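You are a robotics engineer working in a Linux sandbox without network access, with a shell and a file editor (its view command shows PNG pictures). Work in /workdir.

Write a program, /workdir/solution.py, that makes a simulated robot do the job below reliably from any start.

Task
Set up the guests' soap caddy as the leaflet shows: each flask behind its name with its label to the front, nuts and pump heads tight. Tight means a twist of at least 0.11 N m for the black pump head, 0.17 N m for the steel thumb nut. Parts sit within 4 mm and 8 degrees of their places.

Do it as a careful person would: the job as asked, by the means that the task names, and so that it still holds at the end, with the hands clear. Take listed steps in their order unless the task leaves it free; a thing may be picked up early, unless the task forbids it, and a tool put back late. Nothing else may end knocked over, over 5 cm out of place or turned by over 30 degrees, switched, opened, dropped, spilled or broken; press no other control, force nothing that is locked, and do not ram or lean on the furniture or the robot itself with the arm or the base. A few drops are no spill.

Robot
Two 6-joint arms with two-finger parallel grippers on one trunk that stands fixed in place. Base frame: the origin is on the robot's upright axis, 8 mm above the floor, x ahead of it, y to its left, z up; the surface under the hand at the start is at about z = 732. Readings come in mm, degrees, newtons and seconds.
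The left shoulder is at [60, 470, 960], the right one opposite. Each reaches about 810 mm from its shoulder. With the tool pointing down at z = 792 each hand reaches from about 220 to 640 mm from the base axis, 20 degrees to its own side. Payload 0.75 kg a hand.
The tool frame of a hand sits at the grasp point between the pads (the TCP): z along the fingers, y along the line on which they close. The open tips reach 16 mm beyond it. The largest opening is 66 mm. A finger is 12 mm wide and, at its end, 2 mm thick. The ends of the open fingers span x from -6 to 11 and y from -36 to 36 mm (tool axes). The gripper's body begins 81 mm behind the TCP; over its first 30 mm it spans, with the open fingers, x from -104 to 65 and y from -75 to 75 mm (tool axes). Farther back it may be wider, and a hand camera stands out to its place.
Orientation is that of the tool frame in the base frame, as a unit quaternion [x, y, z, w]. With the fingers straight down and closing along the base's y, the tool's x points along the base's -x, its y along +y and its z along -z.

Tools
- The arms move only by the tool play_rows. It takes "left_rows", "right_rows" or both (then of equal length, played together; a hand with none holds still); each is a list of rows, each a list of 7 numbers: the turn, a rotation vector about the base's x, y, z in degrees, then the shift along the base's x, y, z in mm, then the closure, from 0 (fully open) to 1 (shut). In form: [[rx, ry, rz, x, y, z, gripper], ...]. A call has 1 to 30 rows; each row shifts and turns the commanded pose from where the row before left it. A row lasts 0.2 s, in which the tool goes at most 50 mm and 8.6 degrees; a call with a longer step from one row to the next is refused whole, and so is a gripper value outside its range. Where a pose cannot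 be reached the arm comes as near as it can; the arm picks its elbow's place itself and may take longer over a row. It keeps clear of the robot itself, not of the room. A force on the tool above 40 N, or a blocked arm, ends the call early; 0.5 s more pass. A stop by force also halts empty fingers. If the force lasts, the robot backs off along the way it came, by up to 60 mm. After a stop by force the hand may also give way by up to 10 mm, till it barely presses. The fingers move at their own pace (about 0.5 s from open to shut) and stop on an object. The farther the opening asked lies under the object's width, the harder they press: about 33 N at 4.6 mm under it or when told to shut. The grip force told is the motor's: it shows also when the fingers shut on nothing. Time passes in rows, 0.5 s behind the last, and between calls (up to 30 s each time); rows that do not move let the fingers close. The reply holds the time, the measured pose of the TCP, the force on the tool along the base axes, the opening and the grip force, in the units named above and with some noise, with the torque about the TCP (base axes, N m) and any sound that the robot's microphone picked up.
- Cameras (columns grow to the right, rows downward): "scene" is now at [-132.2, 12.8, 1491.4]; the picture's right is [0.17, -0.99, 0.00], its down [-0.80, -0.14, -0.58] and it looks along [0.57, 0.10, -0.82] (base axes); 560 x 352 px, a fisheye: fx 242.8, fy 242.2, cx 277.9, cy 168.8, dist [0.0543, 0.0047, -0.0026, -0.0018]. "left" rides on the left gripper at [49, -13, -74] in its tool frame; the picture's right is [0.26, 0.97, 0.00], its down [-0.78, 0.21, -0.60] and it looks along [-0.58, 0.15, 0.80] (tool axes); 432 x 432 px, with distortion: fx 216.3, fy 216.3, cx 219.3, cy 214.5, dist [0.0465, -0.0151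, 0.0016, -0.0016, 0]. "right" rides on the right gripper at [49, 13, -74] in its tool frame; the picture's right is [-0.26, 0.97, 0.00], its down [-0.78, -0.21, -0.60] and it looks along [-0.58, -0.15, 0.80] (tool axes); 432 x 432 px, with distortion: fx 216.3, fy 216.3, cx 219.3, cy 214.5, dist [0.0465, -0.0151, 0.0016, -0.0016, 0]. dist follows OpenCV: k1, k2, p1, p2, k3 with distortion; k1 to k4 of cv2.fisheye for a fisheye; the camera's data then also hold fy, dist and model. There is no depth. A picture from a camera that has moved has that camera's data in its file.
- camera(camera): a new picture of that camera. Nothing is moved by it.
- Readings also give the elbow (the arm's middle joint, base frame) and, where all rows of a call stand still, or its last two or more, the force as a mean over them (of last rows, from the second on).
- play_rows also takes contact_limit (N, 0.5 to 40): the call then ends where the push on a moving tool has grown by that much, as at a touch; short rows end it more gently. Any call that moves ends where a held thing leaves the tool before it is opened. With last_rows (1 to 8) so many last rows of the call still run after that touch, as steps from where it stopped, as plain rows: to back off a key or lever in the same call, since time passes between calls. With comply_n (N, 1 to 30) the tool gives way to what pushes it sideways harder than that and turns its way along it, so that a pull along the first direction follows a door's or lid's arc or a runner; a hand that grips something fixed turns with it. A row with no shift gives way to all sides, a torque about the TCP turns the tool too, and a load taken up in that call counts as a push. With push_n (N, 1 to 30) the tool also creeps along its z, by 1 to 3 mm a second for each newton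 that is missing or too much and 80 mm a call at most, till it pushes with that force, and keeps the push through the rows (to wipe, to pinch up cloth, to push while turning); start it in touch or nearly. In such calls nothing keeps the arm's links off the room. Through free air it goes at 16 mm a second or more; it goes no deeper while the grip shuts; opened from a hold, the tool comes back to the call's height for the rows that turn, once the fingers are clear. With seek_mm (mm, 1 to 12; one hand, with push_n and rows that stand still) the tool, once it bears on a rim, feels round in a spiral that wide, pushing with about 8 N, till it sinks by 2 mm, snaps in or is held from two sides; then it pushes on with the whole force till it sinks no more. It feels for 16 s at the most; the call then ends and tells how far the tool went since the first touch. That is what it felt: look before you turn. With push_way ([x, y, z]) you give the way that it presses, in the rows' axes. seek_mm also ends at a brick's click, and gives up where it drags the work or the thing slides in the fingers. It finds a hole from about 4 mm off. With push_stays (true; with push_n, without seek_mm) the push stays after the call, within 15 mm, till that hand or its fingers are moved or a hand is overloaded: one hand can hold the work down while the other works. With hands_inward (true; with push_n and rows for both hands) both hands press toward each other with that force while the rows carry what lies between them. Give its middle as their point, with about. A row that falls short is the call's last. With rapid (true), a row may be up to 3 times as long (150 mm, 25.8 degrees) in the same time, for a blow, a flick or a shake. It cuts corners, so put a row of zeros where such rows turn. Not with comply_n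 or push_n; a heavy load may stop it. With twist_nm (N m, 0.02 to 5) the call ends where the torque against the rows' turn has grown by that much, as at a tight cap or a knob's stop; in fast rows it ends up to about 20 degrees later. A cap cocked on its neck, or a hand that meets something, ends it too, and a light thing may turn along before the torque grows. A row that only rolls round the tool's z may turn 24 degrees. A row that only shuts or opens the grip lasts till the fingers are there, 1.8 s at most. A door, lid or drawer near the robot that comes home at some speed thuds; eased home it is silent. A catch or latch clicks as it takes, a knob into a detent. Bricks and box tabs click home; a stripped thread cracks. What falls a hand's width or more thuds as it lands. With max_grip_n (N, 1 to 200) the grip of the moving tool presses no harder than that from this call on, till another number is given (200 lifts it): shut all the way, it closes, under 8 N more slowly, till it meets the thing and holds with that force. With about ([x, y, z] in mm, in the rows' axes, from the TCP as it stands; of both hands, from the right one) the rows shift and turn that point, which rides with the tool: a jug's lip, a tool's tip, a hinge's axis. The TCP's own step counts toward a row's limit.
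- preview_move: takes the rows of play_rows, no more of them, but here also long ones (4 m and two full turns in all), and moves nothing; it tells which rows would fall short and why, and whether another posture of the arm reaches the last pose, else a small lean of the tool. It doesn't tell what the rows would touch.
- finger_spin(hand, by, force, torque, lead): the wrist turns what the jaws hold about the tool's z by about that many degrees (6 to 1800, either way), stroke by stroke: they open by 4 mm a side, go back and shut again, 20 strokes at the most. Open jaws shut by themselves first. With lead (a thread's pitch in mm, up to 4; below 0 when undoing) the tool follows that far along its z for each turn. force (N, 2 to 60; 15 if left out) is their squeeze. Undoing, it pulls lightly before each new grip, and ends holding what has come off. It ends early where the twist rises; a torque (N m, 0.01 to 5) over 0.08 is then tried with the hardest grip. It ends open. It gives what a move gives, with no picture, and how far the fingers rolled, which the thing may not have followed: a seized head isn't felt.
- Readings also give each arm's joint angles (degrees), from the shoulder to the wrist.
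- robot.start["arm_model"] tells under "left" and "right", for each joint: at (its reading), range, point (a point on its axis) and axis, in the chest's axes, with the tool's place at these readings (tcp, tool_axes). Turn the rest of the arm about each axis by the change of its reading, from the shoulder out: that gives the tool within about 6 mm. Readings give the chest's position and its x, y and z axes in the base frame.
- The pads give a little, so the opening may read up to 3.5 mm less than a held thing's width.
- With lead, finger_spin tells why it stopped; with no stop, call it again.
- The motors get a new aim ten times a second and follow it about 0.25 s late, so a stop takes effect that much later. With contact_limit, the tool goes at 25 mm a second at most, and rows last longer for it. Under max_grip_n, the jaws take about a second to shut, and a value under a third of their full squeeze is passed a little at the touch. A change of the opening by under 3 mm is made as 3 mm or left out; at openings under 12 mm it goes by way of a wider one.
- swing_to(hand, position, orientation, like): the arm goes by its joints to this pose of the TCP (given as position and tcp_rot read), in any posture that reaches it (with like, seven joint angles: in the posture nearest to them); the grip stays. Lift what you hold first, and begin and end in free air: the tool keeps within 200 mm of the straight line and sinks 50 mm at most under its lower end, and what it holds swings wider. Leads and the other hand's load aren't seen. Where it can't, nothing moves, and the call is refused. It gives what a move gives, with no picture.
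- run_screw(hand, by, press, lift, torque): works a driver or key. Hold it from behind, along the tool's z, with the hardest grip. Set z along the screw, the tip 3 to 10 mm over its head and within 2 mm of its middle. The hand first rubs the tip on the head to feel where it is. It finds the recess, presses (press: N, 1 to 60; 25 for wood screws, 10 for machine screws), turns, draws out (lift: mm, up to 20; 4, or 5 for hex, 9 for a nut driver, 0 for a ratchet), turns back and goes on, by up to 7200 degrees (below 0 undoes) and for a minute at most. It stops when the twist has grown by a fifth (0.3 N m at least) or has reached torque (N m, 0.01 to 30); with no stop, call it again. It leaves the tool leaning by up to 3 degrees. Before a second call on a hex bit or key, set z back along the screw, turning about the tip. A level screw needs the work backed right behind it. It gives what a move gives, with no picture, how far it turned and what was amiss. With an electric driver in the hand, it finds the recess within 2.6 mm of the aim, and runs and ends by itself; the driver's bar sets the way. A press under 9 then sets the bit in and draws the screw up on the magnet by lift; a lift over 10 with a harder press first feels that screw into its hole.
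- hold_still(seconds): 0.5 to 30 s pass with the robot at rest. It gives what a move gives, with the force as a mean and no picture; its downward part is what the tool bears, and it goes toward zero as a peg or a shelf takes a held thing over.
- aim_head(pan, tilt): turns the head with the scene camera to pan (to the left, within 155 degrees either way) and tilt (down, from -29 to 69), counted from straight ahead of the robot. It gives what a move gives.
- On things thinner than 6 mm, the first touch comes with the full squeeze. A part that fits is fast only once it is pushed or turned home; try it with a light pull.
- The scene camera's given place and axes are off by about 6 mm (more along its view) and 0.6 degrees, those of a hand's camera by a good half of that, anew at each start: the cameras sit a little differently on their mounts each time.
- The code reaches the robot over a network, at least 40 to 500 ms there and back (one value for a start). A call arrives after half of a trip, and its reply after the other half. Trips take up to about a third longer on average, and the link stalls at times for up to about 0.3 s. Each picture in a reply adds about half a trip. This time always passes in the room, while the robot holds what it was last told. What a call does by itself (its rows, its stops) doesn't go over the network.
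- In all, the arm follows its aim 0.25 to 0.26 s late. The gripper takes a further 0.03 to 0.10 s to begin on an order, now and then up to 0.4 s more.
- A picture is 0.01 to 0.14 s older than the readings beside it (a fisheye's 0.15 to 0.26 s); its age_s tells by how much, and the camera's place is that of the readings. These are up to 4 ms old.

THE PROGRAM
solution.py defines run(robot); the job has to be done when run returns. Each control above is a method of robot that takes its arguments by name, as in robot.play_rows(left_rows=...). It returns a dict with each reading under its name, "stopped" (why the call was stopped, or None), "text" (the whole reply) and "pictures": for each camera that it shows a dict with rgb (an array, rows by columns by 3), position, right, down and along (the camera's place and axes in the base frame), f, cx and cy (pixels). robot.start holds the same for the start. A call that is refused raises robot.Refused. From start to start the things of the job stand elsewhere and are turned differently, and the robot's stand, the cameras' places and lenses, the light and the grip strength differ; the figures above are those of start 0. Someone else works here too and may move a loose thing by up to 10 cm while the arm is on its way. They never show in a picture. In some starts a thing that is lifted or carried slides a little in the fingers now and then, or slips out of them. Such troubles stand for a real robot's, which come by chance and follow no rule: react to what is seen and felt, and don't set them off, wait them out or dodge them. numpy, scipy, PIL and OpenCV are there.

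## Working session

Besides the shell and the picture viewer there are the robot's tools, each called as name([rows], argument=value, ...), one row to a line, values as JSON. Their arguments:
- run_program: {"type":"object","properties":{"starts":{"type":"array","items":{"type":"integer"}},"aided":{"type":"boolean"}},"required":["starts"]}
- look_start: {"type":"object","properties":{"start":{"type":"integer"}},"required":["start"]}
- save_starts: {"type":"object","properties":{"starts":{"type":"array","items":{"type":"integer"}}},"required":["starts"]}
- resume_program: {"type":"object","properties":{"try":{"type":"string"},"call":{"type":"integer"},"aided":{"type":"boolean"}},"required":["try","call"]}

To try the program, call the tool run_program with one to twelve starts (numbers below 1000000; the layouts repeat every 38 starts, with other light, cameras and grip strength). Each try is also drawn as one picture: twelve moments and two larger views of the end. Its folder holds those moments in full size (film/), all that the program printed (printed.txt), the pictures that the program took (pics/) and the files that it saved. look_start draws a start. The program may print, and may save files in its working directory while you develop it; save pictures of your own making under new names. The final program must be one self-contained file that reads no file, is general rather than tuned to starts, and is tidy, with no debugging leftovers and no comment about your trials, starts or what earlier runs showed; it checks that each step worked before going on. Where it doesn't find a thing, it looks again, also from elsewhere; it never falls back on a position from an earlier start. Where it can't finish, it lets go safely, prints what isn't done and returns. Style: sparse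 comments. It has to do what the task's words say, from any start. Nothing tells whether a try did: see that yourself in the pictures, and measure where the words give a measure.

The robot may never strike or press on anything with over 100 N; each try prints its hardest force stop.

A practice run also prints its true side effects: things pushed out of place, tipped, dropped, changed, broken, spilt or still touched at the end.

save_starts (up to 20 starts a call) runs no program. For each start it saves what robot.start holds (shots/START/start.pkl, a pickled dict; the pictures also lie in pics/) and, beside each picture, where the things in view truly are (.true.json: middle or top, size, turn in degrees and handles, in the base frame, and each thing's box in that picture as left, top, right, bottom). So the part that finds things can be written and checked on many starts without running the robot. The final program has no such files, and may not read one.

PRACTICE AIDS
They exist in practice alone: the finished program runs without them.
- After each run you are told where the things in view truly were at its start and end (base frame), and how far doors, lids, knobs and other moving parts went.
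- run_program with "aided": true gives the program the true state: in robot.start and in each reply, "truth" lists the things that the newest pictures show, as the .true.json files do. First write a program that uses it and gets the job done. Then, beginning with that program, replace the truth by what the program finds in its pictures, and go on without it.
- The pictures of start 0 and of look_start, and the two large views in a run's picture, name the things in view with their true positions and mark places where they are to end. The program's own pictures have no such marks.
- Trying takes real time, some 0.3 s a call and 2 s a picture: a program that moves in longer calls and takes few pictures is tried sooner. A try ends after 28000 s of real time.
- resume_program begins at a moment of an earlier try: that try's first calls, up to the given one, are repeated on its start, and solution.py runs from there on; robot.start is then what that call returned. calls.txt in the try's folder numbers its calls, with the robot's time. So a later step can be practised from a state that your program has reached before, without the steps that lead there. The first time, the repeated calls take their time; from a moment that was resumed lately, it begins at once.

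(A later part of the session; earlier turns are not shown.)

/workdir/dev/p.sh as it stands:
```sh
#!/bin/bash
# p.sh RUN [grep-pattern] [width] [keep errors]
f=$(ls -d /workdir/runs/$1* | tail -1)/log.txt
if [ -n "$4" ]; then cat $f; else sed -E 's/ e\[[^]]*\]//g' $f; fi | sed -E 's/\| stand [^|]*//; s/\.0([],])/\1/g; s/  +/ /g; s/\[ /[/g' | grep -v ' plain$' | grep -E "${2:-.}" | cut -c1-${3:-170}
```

```bash
cd /workdir; cat src/80_job.py; cat dev/harness.py
```

```text
# ---------------------------------------------------------------- the job

ATTEMPTS = 6


class Job(Worker):
    def __init__(self, robot):
        super().__init__(robot)
        self.done, self.setbacks, self.surveys, self.unsure = {}, Counter(), 0, True

    def begin(self):
        for hand, arm in self.arms.items():
            arm.follow([raised(arm.tool, max(1060 - arm.tool[2, 3], 0))])
            arm.drive(np.linspace(arm.joints, joints_for(hand, park_pose(hand)), 12)[1:])
        self.call("aim_head", pan=0, tilt=50)
        for hand in HANDS:
            self.gauge_camera(hand)

    def survey(self):
        pictures = self.tour((0, 40, -30)[self.surveys % 3])
        self.surveys += 1
        self.take_stock(pictures, [*self.done.values(), *map(self.load, HANDS)])

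    def miss(self, name, task):
        """How far a part is from its seat: tilt, yaw, sideways and upward."""
        pose = inverse(task.local) @ self.world.pose(name, task.holder)
        yaw = 0 if name in NUTS else min(abs(wrap(yaw_of(pose) - k)) for k in task.yaws)
        return vec(tilt_of(pose), yaw, norm(pose[:2, 3]), pose[2, 3])

    def part_for(self, task):
        """The part in the hand or on this seat, else one that stands near, else one that lies."""
        world = self.world
        names = [name for name in task.parts if name not in self.done.values()]
        known = [name for name in names if name in world.local and task.holder in world.local
                 and (name not in self.turned or self.miss(name, task)[2] < 10)]
        name = min(known, default=names[0], key=lambda k: (
            not self.held(k), self.miss(k, task)[0] > 45, self.miss(k, task)[2]))
        if name in PUMPS and not self.held(name) and (not known or tilt_of(world.pose(name)) > 45):
            if known or "stand" in world.local:
                points = (apply(world.pose(name), CORNERS[name]) if known
                          else apply(world.pose("stand"), box(SLOTS, (-45, 0, 45), (25,))))
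                self.search(self.close_ups(points, 4, name if known else None), name)
        if name not in world.local or task.holder not in world.local:
            raise Setback(f"the {kind(name)} or its place is not to be seen")
        return name

    def perform(self, task):
        world, name, grip = self.world, self.part_for(task), None
        if name in FLASKS and not self.held(name):
            self.find_label(name)
        if self.held(name) or name not in self.turned and np.any(self.miss(name, task) > (4, 7, 3.5, 3)):
            seats = [Move(0, None, task.holder, task.local @ spin(yaw), True) for yaw in task.yaws]
            if name in PUMPS:
                seats += [Move(15 + abs(yaw) / 60, None, task.holder, task.local @ spin(yaw), True) for yaw in range(-160, 181, 20)]
            self.bring(name, seats)
            grip = self.held(name)
            if kind(name) not in THREADS:
                self.let_go(name, task.holder)
        if kind(name) in THREADS:
            self.leave_on(task.holder, name)
            self.turned.setdefault(name, 0)
            if grip:
                self.park(other(grip.hand))
            self.screw(name, grip)
        self.inspect(name, task)
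        self.done[task.title] = name

    def inspect(self, name, task):
        world, thread = self.world, THREADS.get(kind(name))
        sunk = thread.pitch * thread.angle / 360 if thread else 0
        world.attach(name, task.holder)
        world.loosen(name, (0.5, 0.5, 1, 1, 1, 1.5))
        if not any([self.see(hand, name) for hand in HANDS]):
            pictures = self.close_ups(apply(world.pose(name), CORNERS[name][1::2]), 2, name)
            if not pictures or self.weigh(pictures, name) <= 0:
                raise Setback(f"the {name} is not in its place")
        if name in FLASKS:
            self.find_label(name)
        self.trace("left", name, task.holder, task.local)
        if np.any(self.miss(name, task) > (4, 180 if thread else 7, 3.5, 3 - sunk)):
            raise Setback(f"the {name} does not sit right")
        seat = task.local @ shift(0, 0, -sunk) @ spin(yaw_of(world.local[name]))
        world.pin(name, task.holder, seat, (0.4, 0.4, FREE, 1.2, 1.2, 0.5))

    def regain(self, hand):
        """After a setback: takes a hand clear, and finds out how its part lies in it, if it still has one."""
        world, arm, name = self.world, self.arms[hand], self.load(hand)
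        arm.relax()
        if name and self.has_hold(hand):
            rise = np.clip(world.pose("table")[2, 3] + 190 - apply(world.pose(name), CORNERS[name])[:, 2].min(), 0, lift_from(None, name))
            arm.follow([within_reach(hand, raised(arm.tool, rise * k / 4)) for k in (1, 2, 3, 4)], pace=12)
            pictures, kept = [self.picture(hand)], world.state()
            if self.watch(other(hand), name, apply(world.pose(name), CORNERS[name])):
                pictures.append(self.picture(other(hand)))
            guesses = [shift(PAD) @ turn(0, angle, 0) @ shift(-PAD) @ world.local[name] for angle in (0, -12, 12, -25, 25, -45, 45, -70, 70)]
            if self.choose(pictures, name, hand, guesses, (1.5, 5, 1.5, 4, 0.3, 4)):
                world.labels.update(kept["labels"])
                return
            world.restore(kept)
            self.set_down(name)
        if name:
            world.forget(name)
        if hand in self.grips and Room(world).gaps(bulk_for(FULL_OPENING), arm.tool).min() < 25:
            self.withdraw(hand)

    def set_down(self, name):
        planner = Planner(self.world, name, self.held(name))
        move = planner.direct(some(planner.stops(), 200) + some(planner.free_spots(LYING["pump"] * (name in PUMPS)), 200))
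        if not move.grip:
            raise Setback(f"no place to set the {name} down")
        self.put(name, move.grip.hand, move.holder, move.local)
        self.let_go(name, move.holder)

    def recover(self):
        for hand in HANDS:
            self.regain(hand)
        self.survey()

    def work(self):
        for step in STEPS:
            while waiting := [task for task in step if task.title not in self.done]:
                if all(self.setbacks[task.title] >= ATTEMPTS for task in waiting):
                    return
                self.attempt(waiting)

    def attempt(self, tasks):
        task = min(tasks, key=lambda task: self.setbacks[task.title])
        try:
            if self.unsure:
                self.recover()
                self.unsure = False
            task = min((task for task in tasks if self.setbacks[task.title] < ATTEMPTS), key=self.precedence)
            self.perform(task)
            self.finished(task)
        except (Setback, self.robot.Refused) as setback:
            print(f"Setback at the {task.title}: {setback}")
            self.setbacks[task.title] += 1
            self.unsure = True

    def precedence(self, task):
        """A part in the hand comes first. Seats are filled from the side that is far from the loose parts."""
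        world = self.world
        loose = [world.pose(name)[:3, 3] for name in world.things()
                 if kind(name) == kind(task.parts[0]) and name not in self.done.values()]
        far = norm((world.pose(task.holder) @ task.local)[:3, 3] - np.mean(loose, axis=0)) if loose and task.holder in world.local else 0
        return not any(map(self.held, task.parts)), self.setbacks[task.title] // 2, -far

    def finish(self):
        """Leaves both hands empty and clear of the work."""
        for hand in HANDS * 2:
            try:
                self.regain(hand)
                if self.load(hand):
                    self.set_down(self.load(hand))
                self.park(hand)
            except (Setback, self.robot.Refused) as setback:
                print(setback)
        undone = [task.title for step in STEPS for task in step if task.title not in self.done]
        print("Not done: " + ", ".join(undone) if undone else "The caddy is set up.")


def run(robot):
    job = Job(robot)
    try:
        job.begin()
        job.work()
    finally:
        job.finish()
from core import *
import core, traceback
class DevJob(Job):
    n=0; calls=0; truth=None
    def call(self,control,**k):
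        self.calls+=1
        super().call(control,**k); r=self.readings
        if r.get('truth'): self.truth=r['truth']
        pickle.dump((self.calls,control,k,{a:b for a,b in r.items() if a not in('pictures','text')},{h:self.world.pose(h) for h in HANDS}),open('calls.pkl','ab'))
        if r['stopped'] and 'torque grew' not in r['stopped'] or extra(r): print('!! [%d]'%self.calls,control,r['stopped'],extra(r))
        return r['stopped']
    def snap(self,camera):
        self.calls+=1; r=self.robot.camera(camera=camera); self.last=r['pictures'][camera]
        if r.get('truth'): self.truth=r['truth']
        return Picture(camera,self.last,self.readings)
    def save(self,pic,marks=(),tag=''):
        w=self.world; d=dict(self.last)
        pickle.dump(dict(n=self.n,tag=f'[{self.calls}] {pic.camera} {tag}',hand=pic.camera,pic=d,pose=pic.pose,free=np.packbits(pic.free>.5),truth=self.truth,poses={k:w.pose(k) for k in w.local},
            reply={k:v for k,v in pic.readings.items() if k not in('pictures','truth','text')},marks=list(marks)),open('shots.pkl','ab'))
        self.n+=1
    looking=False
    def picture(self,camera):
        p=super().picture(camera)
        if not self.looking: print(f'#{self.n} [{self.calls}] {camera} plain'); self.save(p)
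        return p
    def err(self,k):
        c=[tpose(t) for t in self.truth or [] if KIND.get(t['name'],'?') in k]
        return f' e{min((step_between(p,self.world.pose(k)) for p in c),key=lambda e:norm(e[3:]))[2:]}' if c else ''
    def look(self,camera,names):
        self.looking=True
        try: pic,M=super().look(camera,names)
        finally: self.looking=False
        out=[f'{k[:6]} {m.score:.2f}/{m.length:.0f}/{m.surprise:.1f}'+(self.err(k) if k in('caddy',names[-1]) else '') for k,m in M.items() if m.length or k==names[-1]]
        print(f'#{self.n} [{self.calls}] {camera}',' | '.join(out))
        self.save(pic,[(m.outline.pixels,m.agreement) for m in M.values() if m.length],names[-1] if names else '')
        return pic,M
    def trace(self,tag,name,holder,local):
        w=self.world; h=w.parent[name]; r=self.readings
        print(f'  [{self.calls}] {tag} {name}',step_between(local,w.pose(name,holder)),*([r[h+'_wrist_force'],r[h+'_grip_width']] if h in HANDS else []))
    def checkpoint(self,tag=''):
        pickle.dump((self.world.__dict__,{h:(a.lead,a.closure) for h,a in self.arms.items()},{k:v for k,v in self.__dict__.items() if k not in('robot','world','arms','readings','last')}),open(f'state_{self.calls}.pkl','wb'))
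        print('** CHECKPOINT',self.calls,'t',self.readings['time'],'cpu',round(time.process_time()),tag,flush=True)
    def restore(self,run,call):
        W,A,D=pickle.load(open(rundir(run)+f'/state_{call}.pkl','rb')); self.world.__dict__.update(W); self.__dict__.update(D); self.n=0
        for h,(l,c) in A.items(): self.arms[h].lead,self.arms[h].closure=l,c
    def planned(self,name,m):
        g=m.grip; print(f'== [{self.calls}] {name} {g.hand} lean {g.lean} w{g.handling.width} to {m.holder} cost {m.cost:.1f}',m.local[:3,3],round(yaw_of(m.local)),m.final,flush=True)
    def stroked(self,name,g,angle,firmly,turned,stopped):
        r=self.readings; h=g.hand; w=self.world
        print(f'  [{self.calls}] stroke {name} {h[0]}{g.lean} w{r[h+"_grip_width"]} {"FIRM"*bool(firmly)} {turned:.0f}/{angle:.0f} sum {self.turned[name]:.0f} {"STOP"*bool(stopped)} Tz {r[h+"_torque"][2]} g{r[h+"_grip_force"]} true {[(t["centre"][2],t["yaw"]) for t in self.truth or [] if kind(name) in t["name"] and norm(t["centre"]-w.pose(name)[:3,3])<35]} F',r[h+'_wrist_force'],'pad',apply(inverse(w.pose(name))@w.pose(h),PAD))
    def tried(self,name,score):
        if name=='rise': return print('  tug rise',round(score,1))
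        if name=='step': return print('   step',score[2:])
        self.scores=getattr(self,'scores',[])+[round(float(score),2)]
    def choose(self,pictures,name,holder,*a):
        self.scores=[]; r=super().choose(pictures,name,holder,*a)
        print('   choose',name,holder,self.scores,r,*([self.world.pose(name)[:3,3],self.err(name)] if r else [])); return r
    def finished(self,task): self.checkpoint('done '+task.title)
    def recover(self):
        self.checkpoint('recover'); super().recover(); self.unsure=False; self.checkpoint('recovered')
def verdict(T):
    C=[tpose(t) for t in T if 'bottle caddy' in t['name']]; out=[]
    want={'dish':[(0,-31.1,17)],'teal':[(-62,ROW,81)],'pink':[(0,ROW,81)],'orange':[(62,ROW,81)],'lock':[(0,ROW,134)],'nut':[(x,ROW,145) for x in POSTS],'pump':[(x,ROW-7,113) for x in SLOTS]}
    for t in T if C else []:
        for k,W in want.items():
            if k in t['name']:
                e=min((apply(inverse(C[0]),t['centre'])-w for w in W),key=norm); y=wrap(t['yaw']-yaw_of(C[0]),180 if k in('dish','lock') else 1 if k=='nut' else 360)
                out.append(k[:2]+('' if norm(e)<2.6 and abs(y)<3 else f'{e}/{y:.0f}'))
    return ' '.join(out)
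def devrun(robot,sec=7000,resume=None,stop=None):
    out=sys.stdout; sys.stdout=open('log.txt','w',buffering=1)
    watchdog(sec); job=DevJob(robot)
    if resume: job.restore(*resume)
    else: job.begin()
    try: job.work()
    except BaseException as e: print('!! CRASH',traceback.format_exc()); job.checkpoint('crash')
    job.finish(); job.checkpoint('end'); job.snap('scene'); sys.stdout=out
    L=open('log.txt').read().split('\n'); n=0
    for l in L:
        if l.startswith('** '): n=l.split()[2]
        if l.startswith(('Setback','!!','Not done','The caddy')): print(n,l.replace('Setback at the ','')[:90])
    print('pecks',sum('lowered' in l for l in L),'moves',sum(l.startswith('==') for l in L),'cpu',round(time.process_time()),verdict(job.truth or []))
```

```bash
cd /workdir; grep -h "tug rise" runs/041*/log.txt | tr '\n' ' '; echo; for r in 382 384; do grep -A14 CRASH runs/041_start$r/log.txt | cut -c1-160 | tail -9; done; dev/p.sh 041_start384 . 190 | awk '/CHECKPOINT 254/{f=1} f' | head -70
```

```text
  tug rise 16.1   tug rise 10.5   tug rise 5.4   tug rise 5.0   tug rise 7.8   tug rise 24.7   tug rise 9.2   tug rise 10.4 
    ~~~~~~~~~~~~^^^^^^^^^
  File "/workdir/src/80_job.py", line 133, in attempt
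    self.perform(task)
    ~~~~~~~~~~~~^^^^^^
  File "/workdir/src/80_job.py", line 64, in perform
    self.screw(name, grip)
    ~~~~~~~~~~^^^^^^^^^^^^
  File "/workdir/src/70_skills.py", line 233, in screw
    self.withdraw(grip.hand)
    ~~~~~~~~~~~~^^^^^^^^^
  File "/workdir/src/80_job.py", line 133, in attempt
    self.perform(task)
    ~~~~~~~~~~~~^^^^^^
  File "/workdir/src/80_job.py", line 64, in perform
    self.screw(name, grip)
    ~~~~~~~~~~^^^^^^^^^^^^
  File "/workdir/src/70_skills.py", line 233, in screw
    self.withdraw(grip.hand)
** CHECKPOINT 254 t 448.3 cpu 72 done lock plate
== [254] second nut right lean 45 w23 to caddy cost 1.3 [-112. 25.2 143. ] 60 True
#81 [258] right caddy 0.52/288/3.4 | second 0.49/159/1.5
#82 [261] right caddy 0.49/353/1.5 | second 0.51/170/1.4
#83 [263] right caddy 0.48/336/1.7 | second 0.53/198/1.6
#84 [272] right caddy 0.51/305/1.8 | second 0.74/152/3.8
#85 [277] right caddy 0.59/105/0.9 | plate 0.74/427/3.6 | teal f 0.44/303/2.6 | second 0.73/152/2.1
#86 [278] left caddy 0.52/571/2.8 | plate 0.73/189/2.2 | teal f 0.73/153/1.7 | pink f 0.54/124/1.1 | orange 0.47/74/0.8 | second 0.65/92/1.3
#87 [281] right caddy 0.69/105/0.6 | plate 0.74/438/1.9 | teal f 0.42/315/2.4 | second 0.73/153/1.3
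#88 [282] left caddy 0.53/626/1.7 | plate 0.71/174/1.3 | teal f 0.72/172/0.8 | pink f 0.54/123/1.0 | orange 0.41/64/0.4 | second 0.62/94/1.4
#89 [283] right caddy 0.54/100/0.4 | plate 0.74/438/0.9 | teal f 0.45/314/1.9 | second 0.72/150/1.1
#90 [284] left caddy 0.55/630/0.8 | plate 0.70/170/0.9 | teal f 0.73/172/0.7 | pink f 0.53/124/0.8 | orange 0.49/66/0.3 | second 0.62/93/1.3
 step [0.1 0.2 0.1 -10.4]
 step [-0.1 0.6 0. -6.2]
 step [0.2 0.4 0.3 -1.6]
 step [0.1 0.3 0.2 -1.3]
 [288] lowered second nut [-0.9 -0.8 -0.1 0.1 -0.3 1.3] [-7.3, -10, 1.8] 22.9
#91 [290] right caddy 0.71/80/1.0 | plate 0.72/456/2.8 | teal f 0.42/377/2.3 | second 0.64/156/1.7
#92 [291] left caddy 0.54/618/1.8 | plate 0.70/146/0.6 | teal f 0.71/176/1.0 | pink f 0.47/92/1.0 | orange 0.46/48/0.2 | second 0.62/98/0.7
 [291] down second nut [-0.4 0.1 -0. -0.2 0.3 -0.4] [4.3, 5.5, 0.4] 22.9
 [293] stroke second nut r45 w22.8 60/60 sum 60 Tz 0.13 g24.0 true [(900, 164.0)] F [-5.4, -16.4, -0.1] pad [-6.2 -3.1 12.1]
!! [294] play_rows stopped in row 4 (right hand): the held thing left the tool; the commanded pose is now the measured one []
 tug rise 24.7
Setback at the left thumb nut: the second nut has not taken its thread
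** CHECKPOINT 294 t 520.2 cpu 76 recover
 choose second nut caddy [0.28, 0.27] True [408.6 128.8 890.5] 
** CHECKPOINT 322 t 573.0 cpu 79 recovered
#104 [325] left plate 0.75/386/2.0 | second 0.68/177/2.3
 [333] stroke second nut l0 w22.9 242/242 sum 242 Tz -0.01 g24.4 true [(899, -79.0)] F [6.2, -5.2, 1.2] pad [0.1 0.5 10.1]
 [342] stroke second nut l0 w22.8 242/242 sum 484 Tz 0.09 g24.2 true [(899, 41.0)] F [4.5, -3, -0.2] pad [0.2 1.3 10.1]
 [349] stroke second nut l0 w22.8 242/242 sum 726 Tz 0.05 g24.2 true [(898, 161.0)] F [5.1, -5.2, -0.1] pad [0.2 0.9 9.9]
#105 [353] left second 0.62/291/2.1 | plate 0.66/396/1.6
 [358] stroke second nut l0 w22.8 242/242 sum 968 Tz 0.03 g24.1 true [(897, -79.0)] F [2.7, -1.1, -0.2] pad [-0.3 1.5 9.8]
 [366] stroke second nut l0 w22.8 242/242 sum 1210 Tz 0.06 g24.0 true [(897, 42.0)] F [4.2, -3.8, -0.2] pad [-0.4 1. 9.5]
 [375] stroke second nut l0 w22.6 242/242 sum 1452 Tz 0.09 g23.8 true [(896, 162.0)] F [8, -6.4, 0.2] pad [-0.3 1. 8.4]
#106 [379] left second 0.64/282/2.5 | plate 0.67/406/2.5
 [387] stroke second nut l0 w22.6 242/242 sum 1694 Tz 0.05 g24.1 true [(895, -76.0)] F [1.6, 1, 0.1] pad [-0.2 1.5 7.8]
 [397] stroke second nut l0 w22.8 242/242 sum 1936 Tz 0.05 g23.5 true [(895, 43.0)] F [6.6, -3.9, 0.5] pad [0. 1.6 9.6]
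 [405] stroke second nut l0 w23.0 242/242 sum 2179 Tz 0.12 g24.2 true [(894, -146.0)] F [6.7, -7, 0.1] pad [-1.1 -0.2 10.3]
#107 [409] left second 0.63/282/1.9 | plate 0.64/378/3.8
!! [414] play_rows stopped in row 29 (left hand): the held thing left the tool; the commanded pose is now the measured one []
 [414] stroke second nut l0 w0.0 189/242 sum 2368 STOP Tz 0.01 g19.3 true [(894, -170.0)] F [-2, -0.6, 0.1] pad [10. -15.4 10.9]
Setback at the left thumb nut: stopped in row 29 (left hand): the held thing left the tool; the commanded pose is now the measured one
** CHECKPOINT 414 t 848.9 cpu 82 recover
** CHECKPOINT 443 t 904.8 cpu 85 recovered
== [443] first nut right lean 10 w23 to caddy cost 0.1 [112. 25.2 143. ] 150 True
#119 [446] right stand 0.66/177/2.0 | first 0.51/198/0.5
#120 [448] right stand 0.84/87/0.6 | first 0.56/202/1.3
#121 [450] right stand 0.71/68/0.7 | first 0.52/230/0.9
#122 [456] right stand 0.84/83/0.7 | first 0.57/158/0.8
#123 [460] right plate 0.74/473/1.0 | pink f 0.70/150/4.3 | orange 0.66/346/3.1 | caddy 0.37/710/1.4 | first 0.80/166/4.3
#124 [461] left plate 0.74/358/2.0 | pink f 0.76/46/2.4 | orange 0.63/146/2.7 | first 0.52/42/1.3
#125 [466] right plate 0.76/480/1.2 | pink f 0.66/170/2.7 | orange 0.57/444/2.1 | caddy 0.48/570/0.7 | first 0.73/174/5.7
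#126 [467] left plate 0.67/372/3.0 | pink f 0.61/50/3.1 | orange 0.64/147/2.1 | first 0.48/42/0.6
#127 [469] right plate 0.77/429/2.5 | pink f 0.75/124/1.6 | orange 0.64/357/2.6 | caddy 0.46/740/2.4 | first 0.72/168/1.3
#128 [470] left plate 0.73/357/1.0 | pink f 0.77/48/1.5 | orange 0.68/141/1.6 | first 0.30/38/0.8
 step [-0.1 -0.7 0.8 -7.2]
 step [-0.2 -0.1 -0.5 -7.5]
 step [-0.1 -0.9 -0.7 -6.1]
 step [-0.1 -0.5 -0.4 -6. ]
 step [-0.1 0. -0.6 -5.9]
 step [0.1 1.2 -0.1 -2.6]
 step [0.1 0.4 -0.5 -2. ]
 step [0.1 0.3 -0.3 -1.9]
 step [0.1 -0.4 0.2 -0.6]
 [479] lowered first nut [-0.2 -0.1 -0.1 0.3 0.4 0.6] [-5.3, -5, 8.1] 22.8
#129 [481] right plate 0.76/391/1.5 | pink f 0.76/98/0.9 | orange 0.60/328/3.4 | caddy 0.46/720/2.1 | first 0.71/170/4.5
#130 [482] left plate 0.70/345/5.2 | pink f 0.83/46/0.2 | orange 0.71/142/1.3 | first 0.68/38/1.0
 [482] down first nut [-8.1 -2.3 0.3 0.7 -0.6 -0.9] [4, 3.7, 3.8] 22.8
Setback at the right thumb nut: the first nut does not go into its place
```

```bash
cd /workdir; cat src/47_plans.py
```

```text
# ---------------------------------------------------------------- choosing grips

# width: between the pads; opening: of the jaws around it; tips: height of the fingertips on the part.
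# Heights over its seat: lift, from where it comes straight down; entry, where it can catch; inside, where it is past that.
Handling = namedtuple("Handling", "width opening tips lift entry inside", defaults=(0, 0, 0))
HANDLING = {"dish": Handling(1.5, 17.5, 6, 26, 5.5, 2.2), "flask": Handling(23, 43, 124, 56, 34.5, 29),
            "plate": Handling(42, 53, -3, 40, 21, 10), "nut": Handling(23, 37, 2.5, 25, 3, 1.5),
            "pump": Handling(31.5, 44, 2.5, 118, 8, 4), "pump's top": Handling(21, 34, 37.5),
            "pump's tube": Handling(3.5, 22, -35)}
Grip = namedtuple("Grip", "hand handling lean tool")
# aside: a shift that takes the part out from under something before it is lifted.
Move = namedtuple("Move", "cost grip holder local final aside", defaults=(BLOCKED, None, None, None, False, np.eye(4)))
LEANS = (0, 10, 20, 30, 38, 45, 52, -10, -20, -30, -38)
FLAT_LEANS = (60, 70, 80, 90, 105, 120, 135, -50, -65, -80, -95, -115)
APPROACH = 56
NOZZLE = np.linspace((0, -12, 43), (0, -28, 40), 6)
bulk_for = functools.cache(Bulk)


def kind(name):
    return name.split()[-1]


def lift_from(holder, name):
    return 28 if holder in ("table", "rest") else HANDLING[kind(name)].lift


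def backed(tool, distance):
    return tool @ shift(0, 0, -distance)


def hold_at(point, bearing, lean):
    """A tool pose that points toward the bearing as it leans, with its lowest fingertip corner level with the point."""
    rise = max((16 - PAD[2]) * np.cos(lean * RAD) + 5.5 * abs(np.sin(lean * RAD)), 5.5)
    return shift(point + rise * UP) @ spin(bearing) @ turn(0, -lean, 0) @ DOWNWARD @ shift(-PAD)


def holds(part):
    """Tool poses in the part's frame, with their leans, extra costs and the piece that is gripped."""
    tips = HANDLING[part].tips
    if part == "dish":
        for x, y, bearing, lean in itertools.product((-35, 0, 35), (-17.3, 17.3), (0, 180), LEANS):
            yield hold_at(vec(x, y, tips), bearing, lean), lean, abs(x) / 15, part
    elif part == "plate":
        for x, aslant, bearing, lean in itertools.product((-20, 0, 20), (-20, -14, -8, 0, 8, 14, 20), (0, 180), LEANS):
            slanted = shift(x, 0, 3) @ turn(aslant, 0, 0) @ shift(0, 0, -3 - 0.27 * abs(aslant))
            yield slanted @ hold_at(tips * UP, bearing, lean), lean, abs(x) / 5 + abs(aslant) / 6, part
            if not aslant:
                yield hold_at(vec(x, 0, 0.8), bearing, lean), lean, abs(x) / 5 + 8, part
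    else:
        for bearing, lean in itertools.product(range(0, 360, 15), LEANS + FLAT_LEANS):
            yield hold_at(tips * UP, bearing, lean), lean, (lean < 0) / 2, part
            if part == "pump":
                yield hold_at(HANDLING["pump's top"].tips * UP, bearing, lean), lean, (lean < 0) / 2 + 1, "pump's top"
            for lower in (0, 30) if part == "pump" and abs(lean) > 75 else ():
                yield hold_at((HANDLING["pump's tube"].tips - lower) * UP, bearing, lean), lean, 3 + lower / 30, "pump's tube"


def nozzle_gap(tool, opening):
    """Between a pump's nozzle and the fingers of a tool that is given in the pump's frame."""
    fingers = bulk_for(opening).planes[len(HAND):]
    return (fingers[..., :3] @ apply(inverse(tool), NOZZLE).T + fingers[..., 3:]).max(1).min() - 3


@functools.cache
def ways_to_hold(name):
    """Grips with their costs."""
    found = []
    for tool, lean, cost, piece in holds(kind(name)):
        handling = HANDLING[piece]
        planes, own = bulk_for(handling.opening).planes, apply(inverse(tool), POINTS[name][::3])
        if name in FLASKS + PUMPS and (planes[..., :3] @ own.T + planes[..., 3:]).max(1).min() < 1:
            continue
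        if name in PUMPS and (nozzle_gap(tool, handling.width) < 1.5
                              or min(nozzle_gap(backed(tool, k), handling.opening) for k in (0, 15, 30, 45)) < 3.5):
            continue
        cost += 2.2 + abs(lean) / 40 if lean in FLAT_LEANS else (lean / 40) ** 2
        found += [(cost, Grip(hand, handling, lean, tool)) for hand in HANDS]
    return found


def ranked(options):
    return sorted((option for option in options if option[0] < BLOCKED), key=lambda option: option[0])


def some(options, count):
    """The best of the ranked options and a sample of the rest."""
    return options[:count] + options[count::len(options) // count + 1]


def vacant(world, pose, but=None):
    return all(norm(world.pose(name)[:3, 3] - pose[:3, 3]) > 20 for name in world.things() if name != but)


def cheaper(*moves):
    return min(moves, key=lambda move: move.cost)


class Planner:
    """Finds a grip that takes a part from where it is to its seat, or else to a place in between."""

    def __init__(self, world, name, held=None):
        self.world, self.name, self.room = world, name, Room(world, [name])
        self.exits, self.leeway = ([], 4) if held else (self.ways_out(), 0)
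        self.first = [(0, held)] if held else ranked(
            (self.direct(self.exits, [option]).cost, option[1]) for option in ways_to_hold(name))

    def ways_out(self):
        """The part's present place, with the shifts that free it."""
        here = Move(0, None, self.world.parent[self.name], self.world.local[self.name])
        own = apply(self.world.pose(self.name), POINTS[self.name])
        above = self.room.points[self.room.heights > own[:, 2].min() + 17]
        overhead, around, found = cKDTree(above[:, :2]), cKDTree(above), []
        if here.holder not in ("table", "rest") or overhead.query(own[:, :2])[0].min() > 5:
            return [here]
        least, rise = min(around.query(own)[0].min() - 0.5, 5), 7 if self.name in PUMPS else 3
        for bearing in range(0, 360, 15):
            cost = 0
            for distance in range(4, 160, 4):
                aside = shift(apply(spin(bearing), (distance, 0, rise)))
                gap = around.query(apply(aside, own), distance_upper_bound=20)[0].min()
                cost += 0.08 + max(12 - gap, 0) / 40
                if gap < least:
                    break
                if overhead.query(apply(aside, own)[:, :2], distance_upper_bound=20)[0].min() > 18:
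                    found.append(here._replace(cost=cost, aside=aside))
                    break
        return ranked(found)[:4] or [here._replace(cost=10)]

    def cost(self, grip, place):
        pose = self.world.pose(place.holder) @ place.local
        tool, total, lift = pose @ grip.tool, place.cost, lift_from(place.holder, self.name)
        back = APPROACH * (not place.final or kind(self.name) in THREADS)
        if tool[2, 2] > 0:
            return BLOCKED
        for at in (tool, raised(place.aside @ tool, lift), backed(tool, back)):
            if total < BLOCKED:
                total += 2 * self.world.strain(grip.hand, at)
        for at in (tool, raised(place.aside @ tool, 25), backed(tool, back / 2)):
            if total < BLOCKED:
                total += self.room.crowding(bulk_for(grip.handling.opening), raised(at, self.leeway))
        if place.final and kind(self.name) in THREADS:
            total += min(self.world.strain(grip.hand, pose @ spin(-45) @ grip.tool), 0.5 if self.name in PUMPS else 3)
        return total

    def direct(self, places, grips=None, bound=BLOCKED):
        move = Move(bound)
        for cost, grip in self.first if grips is None else grips:
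            for place in places:
                if cost + place.cost < move.cost:
                    move = cheaper(move, place._replace(cost=cost + self.cost(grip, place), grip=grip))
        return move

    def best(self, seats):
        lying = tilt_of(self.world.pose(self.name)) > 45
        if lying:
            seats = seats + [stop._replace(cost=stop.cost + 2) for stop in some(self.stops(), 40)]
        move = self.direct(seats)
        if not self.first or move.cost < min(self.first[0][0], 6 * lying) + 3 + 3 * lying:
            return move
        options = [option for option in ways_to_hold(self.name) if option[0] < 5 and (option[1].lean > 55 or not lying)]
        last = ranked((self.direct(seats, [option], 12).cost, option[1]) for option in options)
        stops = self.free_spots(LYING.get(kind(self.name), [])) if lying else self.stops()
        for stop in some(stops, 150) if last else ():
            there = self.direct([stop], some(self.first, 7), move.cost - last[0][0] - 0.3)
            if there.grip:
                onward = self.direct([stop._replace(cost=0)], some(last, 40 if lying else 7), move.cost - there.cost)
                move = there._replace(cost=there.cost + onward.cost) if onward.grip else move
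        return move

    def stops(self):
        """Where the part can be left upright for a while."""
        world, name = self.world, self.name
        if name == "plate" and "rest" in world.local:
            return [Move(4, None, "rest", shift(0, y, REST_TOP) @ spin(yaw)) for y in (0, -14, 14) for yaw in (0, 180)]
        if name not in PUMPS:
            return self.free_spots([np.eye(4)])
        return [Move(2, None, task.holder, task.local @ spin(yaw)) for task in STEPS[-1] for yaw in range(0, 360, 20)
                if vacant(world, world.pose(task.holder) @ task.local, name)]

    def free_spots(self, attitudes):
        """Places on the bare table, which cost more far away and close to other things."""
        tree, here, found = cKDTree(self.room.points[::3, :2]), self.world.pose(self.name)[:2, 3], []
        yaws = range(0, 360, 360 if self.name in NUTS else 45)
        for x, y in itertools.product(range(250, 580, 40), range(-600, 601, 40)):
            if cv2.pointPolygonTest(self.world.table_edge, (x, y), True) > 90:
                for attitude, yaw in itertools.product(attitudes, yaws):
                    spot = shift(x, y, 0) @ spin(yaw) @ attitude
                    gap = tree.query(apply(spot, POINTS[self.name][::7])[:, :2], distance_upper_bound=60)[0].min()
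                    if gap > 20:
                        found.append(Move(2.5 + max(55 - gap, 0) / 15 + norm(here - (x, y)) / 600, None, "table", spot))
        return ranked(found)


def best_stroke(world, name, options):
    """Of the grips with costs, the one that turns the part best clockwise, and how far it can."""
    room, pose, known = Room(world, [name]), world.pose(name), {}

    def possible(grip, angle):
        tool = spin(-angle) @ grip.tool
        key = (*grip[:3], round(heading(tool[:3, 1]) / 7.5) % 48)
        if key not in known:
            tools = [backed(pose @ tool, k) for k in (0, APPROACH / 2, APPROACH)]
            known[key] = (all(world.strain(grip.hand, at) < 0.9 for at in tools[::2])
                          and all(room.crowding(bulk_for(grip.handling.opening), at) < 1.5 for at in tools))
        return known[key]

    strokes = []
    for cost, grip in options:
        angle = next((k for k in np.arange(0, 250, 7.5) if not possible(grip, k)), 250) - 7.5
        strokes.append((angle / (1.5 + cost), grip, angle))
    return max(strokes, key=lambda stroke: stroke[0])[1:]
```

```bash
cd /workdir; for r in 380 381 382 383 386; do echo "--- $r"; dev/p.sh 041_start$r 'stroke|tug|Setback|^!!|^== .*nut|down .*nut' 165 | sed -E 's/second nut/n2/; s/first nut/n1/; s/play_rows stopped //; s/; the commanded.*//' | awk '/n[12]/{f=1} f' | head -24; done
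```

```text
--- 380
== [430] n2 right lean -38 w23 to table cost 5.1 [330. 160. 0.] 0 False
!! [447] in row 1 (right hand): the force on the tool passed its limit at 41 N (the readings are from after the stop)
Setback at the right thumb nut: no grip takes the n2 to its place
== [494] n2 left lean 20 w23 to caddy cost 5.6 [112. 25.2 143. ] 180 True
 [533] down n2 [1. 0. -0.1 0.3 0.5 -0.8] [5.1, -5.5, 1.9] 22.7
 [535] stroke n2 l20 w22.7 67/68 sum 67 Tz 0.12 g25.6 true [(882, 65.0)] F [-13.4, 8, -1.6] pad [1.6 -0.4 11. ]
 tug rise 16.1
Setback at the right thumb nut: the n2 has not taken its thread
!! [538] in row 6 (left hand): the force on the tool passed its limit at 40 N (the readings are from after the stop)
!! [544] in row 5 (left hand): the force on the tool passed its limit at 40 N (the readings are from after the stop)
Setback at the left thumb nut: stopped in row 5 (left hand): the force on the tool passed its limit at 40 N (the readings are from after the stop)
!! [552] in row 3 (left hand): the force on the tool passed its limit at 40 N (the readings are from after the stop)
Setback at the left thumb nut: stopped in row 3 (left hand): the force on the tool passed its limit at 40 N (the readings are from after the stop)
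!! [560] in row 3 (left hand): the force on the tool passed its limit at 40 N (the readings are from after the stop)
Setback at the left thumb nut: stopped in row 3 (left hand): the force on the tool passed its limit at 40 N (the readings are from after the stop)
!! [568] in row 3 (left hand): the force on the tool passed its limit at 40 N (the readings are from after the stop)
Setback at the right thumb nut: stopped in row 3 (left hand): the force on the tool passed its limit at 40 N (the readings are from after the stop)
!! [575] in row 21 (left hand): the force on the tool passed its limit at 44 N (the readings are from after the stop)
Setback at the left thumb nut: stopped in row 21 (left hand): the force on the tool passed its limit at 44 N (the readings are from after the stop)
!! [582] in row 5 (left hand): the held thing left the tool
Setback at the right thumb nut: stopped in row 5 (left hand): the held thing left the tool
Setback at the left thumb nut: the nut or its place is not to be seen
Setback at the left thumb nut: the nut or its place is not to be seen
Setback at the right thumb nut: the nut or its place is not to be seen
--- 381
== [294] n2 right lean 20 w23 to caddy cost 0.2 [-112. 25.2 143. ] 30 True
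 [331] down n2 [-0.3 -0.4 -0.5 -0.1 -0.2 -0.3] [-1, -1.3, 12.3] 22.7
 [333] stroke n2 r20 w22.7 68/68 sum 68 Tz 0.1 g29.0 true [(885, 146.0)] F [-6.8, -11.8, -2.4] pad [-0.7 -0.7 10.6]
 tug rise 10.5
Setback at the left thumb nut: the n2 has not taken its thread
!! [337] in row 8 (right hand): the force on the tool passed its limit at 40 N (the readings are from after the stop)
!! [343] in row 5 (right hand): the force on the tool passed its limit at 40 N (the readings are from after the stop)
Setback at the right thumb nut: stopped in row 5 (right hand): the force on the tool passed its limit at 40 N (the readings are from after the stop)
!! [351] in row 2 (right hand): the force on the tool passed its limit at 40 N (the readings are from after the stop)
Setback at the left thumb nut: stopped in row 2 (right hand): the force on the tool passed its limit at 40 N (the readings are from after the stop)
!! [356] in row 3 (right hand): the force on the tool passed its limit at 40 N (the readings are from after the stop)
!! [359] in row 8 (right hand): the force on the tool passed its limit at 44 N (the readings are from after the stop)
Setback at the right thumb nut: stopped in row 8 (right hand): the force on the tool passed its limit at 44 N (the readings are from after the stop)
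!! [368] in row 5 (right hand): the force on the tool passed its limit at 40 N (the readings are from after the stop)
Setback at the left thumb nut: stopped in row 5 (right hand): the force on the tool passed its limit at 40 N (the readings are from after the stop)
!! [377] in row 4 (right hand): the force on the tool passed its limit at 40 N (the readings are from after the stop)
Setback at the right thumb nut: stopped in row 4 (right hand): the force on the tool passed its limit at 40 N (the readings are from after the stop)
Setback at the left thumb nut: no place to set the n2 down
Setback at the right thumb nut: no place to set the n2 down
Setback at the left thumb nut: no place to set the n2 down
Setback at the right thumb nut: no place to set the n2 down
!! [411] in row 5 (right hand): the force on the tool passed its limit at 40 N (the readings are from after the stop)
Setback at the left thumb nut: stopped in row 5 (right hand): the force on the tool passed its limit at 40 N (the readings are from after the stop)
!! [420] in row 6 (right hand): the force on the tool passed its limit at 40 N (the readings are from after the stop)
--- 382
== [402] n2 right lean 10 w23 to table cost 2.9 [290. -40. 0.] 0 False
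== [432] n2 left lean 0 w23 to caddy cost 0.0 [-112. 25.2 143. ] 0 True
 [466] down n2 [-0.6 3.8 -0.4 -0.6 -1. -0.9] [-4.9, 4.1, 2.2] 22.6
 [468] stroke n2 l0 w22.2 105/105 sum 105 Tz 0.07 g22.3 true [(890, 133.0)] F [0.8, -0.7, -2.9] pad [-1.4 -2.6 7.4]
 tug rise 5.4
 [478] stroke n2 l0 w23.0 242/242 sum 347 Tz 0.08 g21.9 true [(889, -108.0)] F [-6.1, 4.8, 2.5] pad [-1.7 1.3 10.3]
 [488] stroke n2 l0 w23.0 242/242 sum 589 Tz 0.05 g21.9 true [(889, 11.0)] F [9.7, -4.9, -2] pad [-1.1 2.5 7.9]
 [495] stroke n2 l0 w23.0 242/242 sum 832 Tz 0.0 g22.4 true [(888, 129.0)] F [11.4, -5.2, -3.8] pad [-1.3 2. 10. ]
 [502] stroke n2 l0 w23.0 243/242 sum 1074 Tz 0.02 g21.8 true [(887, -113.0)] F [2.4, -0.9, -0.1] pad [-1.1 1.3 11.2]
 [508] stroke n2 l0 w23.0 242/242 sum 1317 Tz 0.03 g22.0 true [(887, 4.0)] F [7.8, -4.2, 0.2] pad [-0.3 1. 10.6]
 [515] stroke n2 l0 w22.6 242/242 sum 1559 Tz 0.0 g21.6 true [(886, 120.0)] F [6.7, -3.6, 0.4] pad [-0.4 -0.2 9. ]
 [524] stroke n2 l0 w22.6 242/242 sum 1802 Tz 0.1 g22.2 true [(885, -122.0)] F [9.1, -3.9, -0.1] pad [-1.6 0.8 10.4]
 [531] stroke n2 l0 w22.6 242/242 sum 2044 Tz 0.03 g22.2 true [(885, -4.0)] F [3.9, -2.8, 0.1] pad [0. -0.8 8.8]
Setback at the left thumb nut: the grip missed the n2
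!! [576] in row 6 (left hand): the held thing left the tool
 [576] stroke n2 l0 w0.0 241/242 sum 2285 STOP Tz 0.0 g17.0 true [(886, -126.0)] F [-4.1, 1.1, 0.2] pad [3. -3.1 13.1]
Setback at the left thumb nut: stopped in row 6 (left hand): the held thing left the tool
== [604] n1 left lean 20 w23 to caddy cost 0.2 [112. 25.2 143. ] 120 True
Setback at the right thumb nut: the n1 is not where it was
== [633] n1 left lean 20 w23 to caddy cost 0.2 [112. 25.2 143. ] 60 True
 [670] down n1 [-2.8 1. 0.1 0.5 -1.5 0.6] [8.7, -11.7, 3.1] 22.6
 [672] stroke n1 l20 w22.6 60/60 sum 60 Tz 0.1 g21.9 true [(890, 148.0)] F [-8.1, 8, -0.3] pad [0.3 1. 12.3]
 tug rise 5.0
 [686] stroke n1 l30 w22.6 143/142 sum 203 Tz 0.1 g23.1 true [(890, 5.0)] F [-15.4, 13.6, 2.4] pad [-0.7 1.7 12.3]
--- 383
== [242] n2 left lean 20 w23 to caddy cost 0.2 [-112. 25.2 143. ] 0 True
 [279] down n2 [1.8 0.3 -0.1 0.4 0.7 -1.6] [7.1, -1.8, 1.6] 22.8
 [281] stroke n2 l20 w22.8 60/60 sum 60 Tz 0.07 g20.9 true [(888, 161.0)] F [-9.3, 4.7, -0.6] pad [3. 2.8 14.5]
 tug rise 7.8
Setback at the left thumb nut: the n2 has not taken its thread
!! [283] in row 3 (left hand): the held thing left the tool
 [320] stroke n2 l0 w23.2 242/242 sum 242 Tz -0.03 g21.6 true [(887, -78.0)] F [-7.9, 5.5, 2.6] pad [-0.7 1.4 11.4]
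 [328] stroke n2 l0 w23.2 242/242 sum 484 Tz 0.03 g20.5 true [(887, 40.0)] F [4.1, -3, -0.3] pad [-0.2 -1.2 8.2]
 [334] stroke n2 l0 w23.2 242/242 sum 726 Tz 0.06 g21.0 true [(886, 158.0)] F [2.8, -0.8, -0.4] pad [0.2 -0.3 11.2]
 [343] stroke n2 l0 w23.2 242/242 sum 969 Tz 0.07 g20.8 true [(885, -83.0)] F [6.5, -3.4, -2.9] pad [-0.3 0.7 8.7]
 [352] stroke n2 l0 w22.8 242/242 sum 1211 Tz 0.0 g20.5 true [(885, 35.0)] F [4.7, -3.3, -4.9] pad [0.4 0.7 7.9]
 [363] stroke n2 l0 w22.8 243/242 sum 1454 Tz 0.03 g20.7 true [(884, 152.0)] F [5.8, -5.4, -0.7] pad [0.8 1.3 11.7]
 [370] stroke n2 l0 w22.8 242/242 sum 1696 Tz 0.04 g21.3 true [(883, -91.0)] F [7.6, -4.5, 0.1] pad [0.2 2.6 10. ]
 [377] stroke n2 l0 w22.8 242/242 sum 1939 Tz 0.06 g20.8 true [(883, 27.0)] F [8, -5.2, 0.3] pad [-0.1 0.6 9.4]
Setback at the left thumb nut: the grip missed the n2
Setback at the right thumb nut: the nut or its place is not to be seen
Setback at the right thumb nut: the nut or its place is not to be seen
Setback at the left thumb nut: the nut or its place is not to be seen
Setback at the left thumb nut: the nut or its place is not to be seen
Setback at the right thumb nut: the nut or its place is not to be seen
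Setback at the right thumb nut: the nut or its place is not to be seen
Setback at the left thumb nut: the nut or its place is not to be seen
Setback at the left thumb nut: the nut or its place is not to be seen
Setback at the right thumb nut: the nut or its place is not to be seen
--- 386
== [270] n1 left lean 38 w23 to caddy cost 1.1 [-112. 25.2 143. ] 120 True
 [302] down n1 [-0.5 0.2 -0.5 0.2 0.8 -1.1] [-1.5, 3.1, 12.5] 22.9
 [304] stroke n1 l38 w22.9 68/68 sum 68 Tz 0.18 g32.7 true [(899, -141.0)] F [-15.4, 9.8, 0.9] pad [-0.6 2.6 11.2]
 tug rise 10.4
Setback at the left thumb nut: the n1 has not taken its thread
!! [313] in row 4 (left hand): the arm was blocked
Setback at the right thumb nut: stopped in row 4 (left hand): the arm was blocked
!! [321] in row 3 (left hand): the arm was blocked
Setback at the left thumb nut: stopped in row 3 (left hand): the arm was blocked
!! [329] in row 2 (left hand): the force on the tool passed its limit at 40 N (the readings are from after the stop)
Setback at the right thumb nut: stopped in row 2 (left hand): the force on the tool passed its limit at 40 N (the readings are from after the stop)
!! [337] in row 3 (left hand): the force on the tool passed its limit at 40 N (the readings are from after the stop)
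Setback at the left thumb nut: stopped in row 3 (left hand): the force on the tool passed its limit at 40 N (the readings are from after the stop)
!! [345] in row 3 (left hand): the force on the tool passed its limit at 40 N (the readings are from after the stop)
Setback at the right thumb nut: stopped in row 3 (left hand): the force on the tool passed its limit at 40 N (the readings are from after the stop)
!! [352] in row 12 (left hand): the force on the tool passed its limit at 54 N (the readings are from after the stop)
Setback at the left thumb nut: stopped in row 12 (left hand): the force on the tool passed its limit at 54 N (the readings are from after the stop)
!! [360] in row 5 (left hand): the arm was blocked
Setback at the right thumb nut: stopped in row 5 (left hand): the arm was blocked
!! [368] in row 5 (left hand): the force on the tool passed its limit at 40 N (the readings are from after the stop)
Setback at the left thumb nut: stopped in row 5 (left hand): the force on the tool passed its limit at 40 N (the readings are from after the stop)
!! [376] in row 5 (left hand): the arm was blocked
Setback at the right thumb nut: stopped in row 5 (left hand): the arm was blocked
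!! [384] in row 5 (left hand): the force on the tool passed its limit at 40 N (the readings are from after the stop)
```

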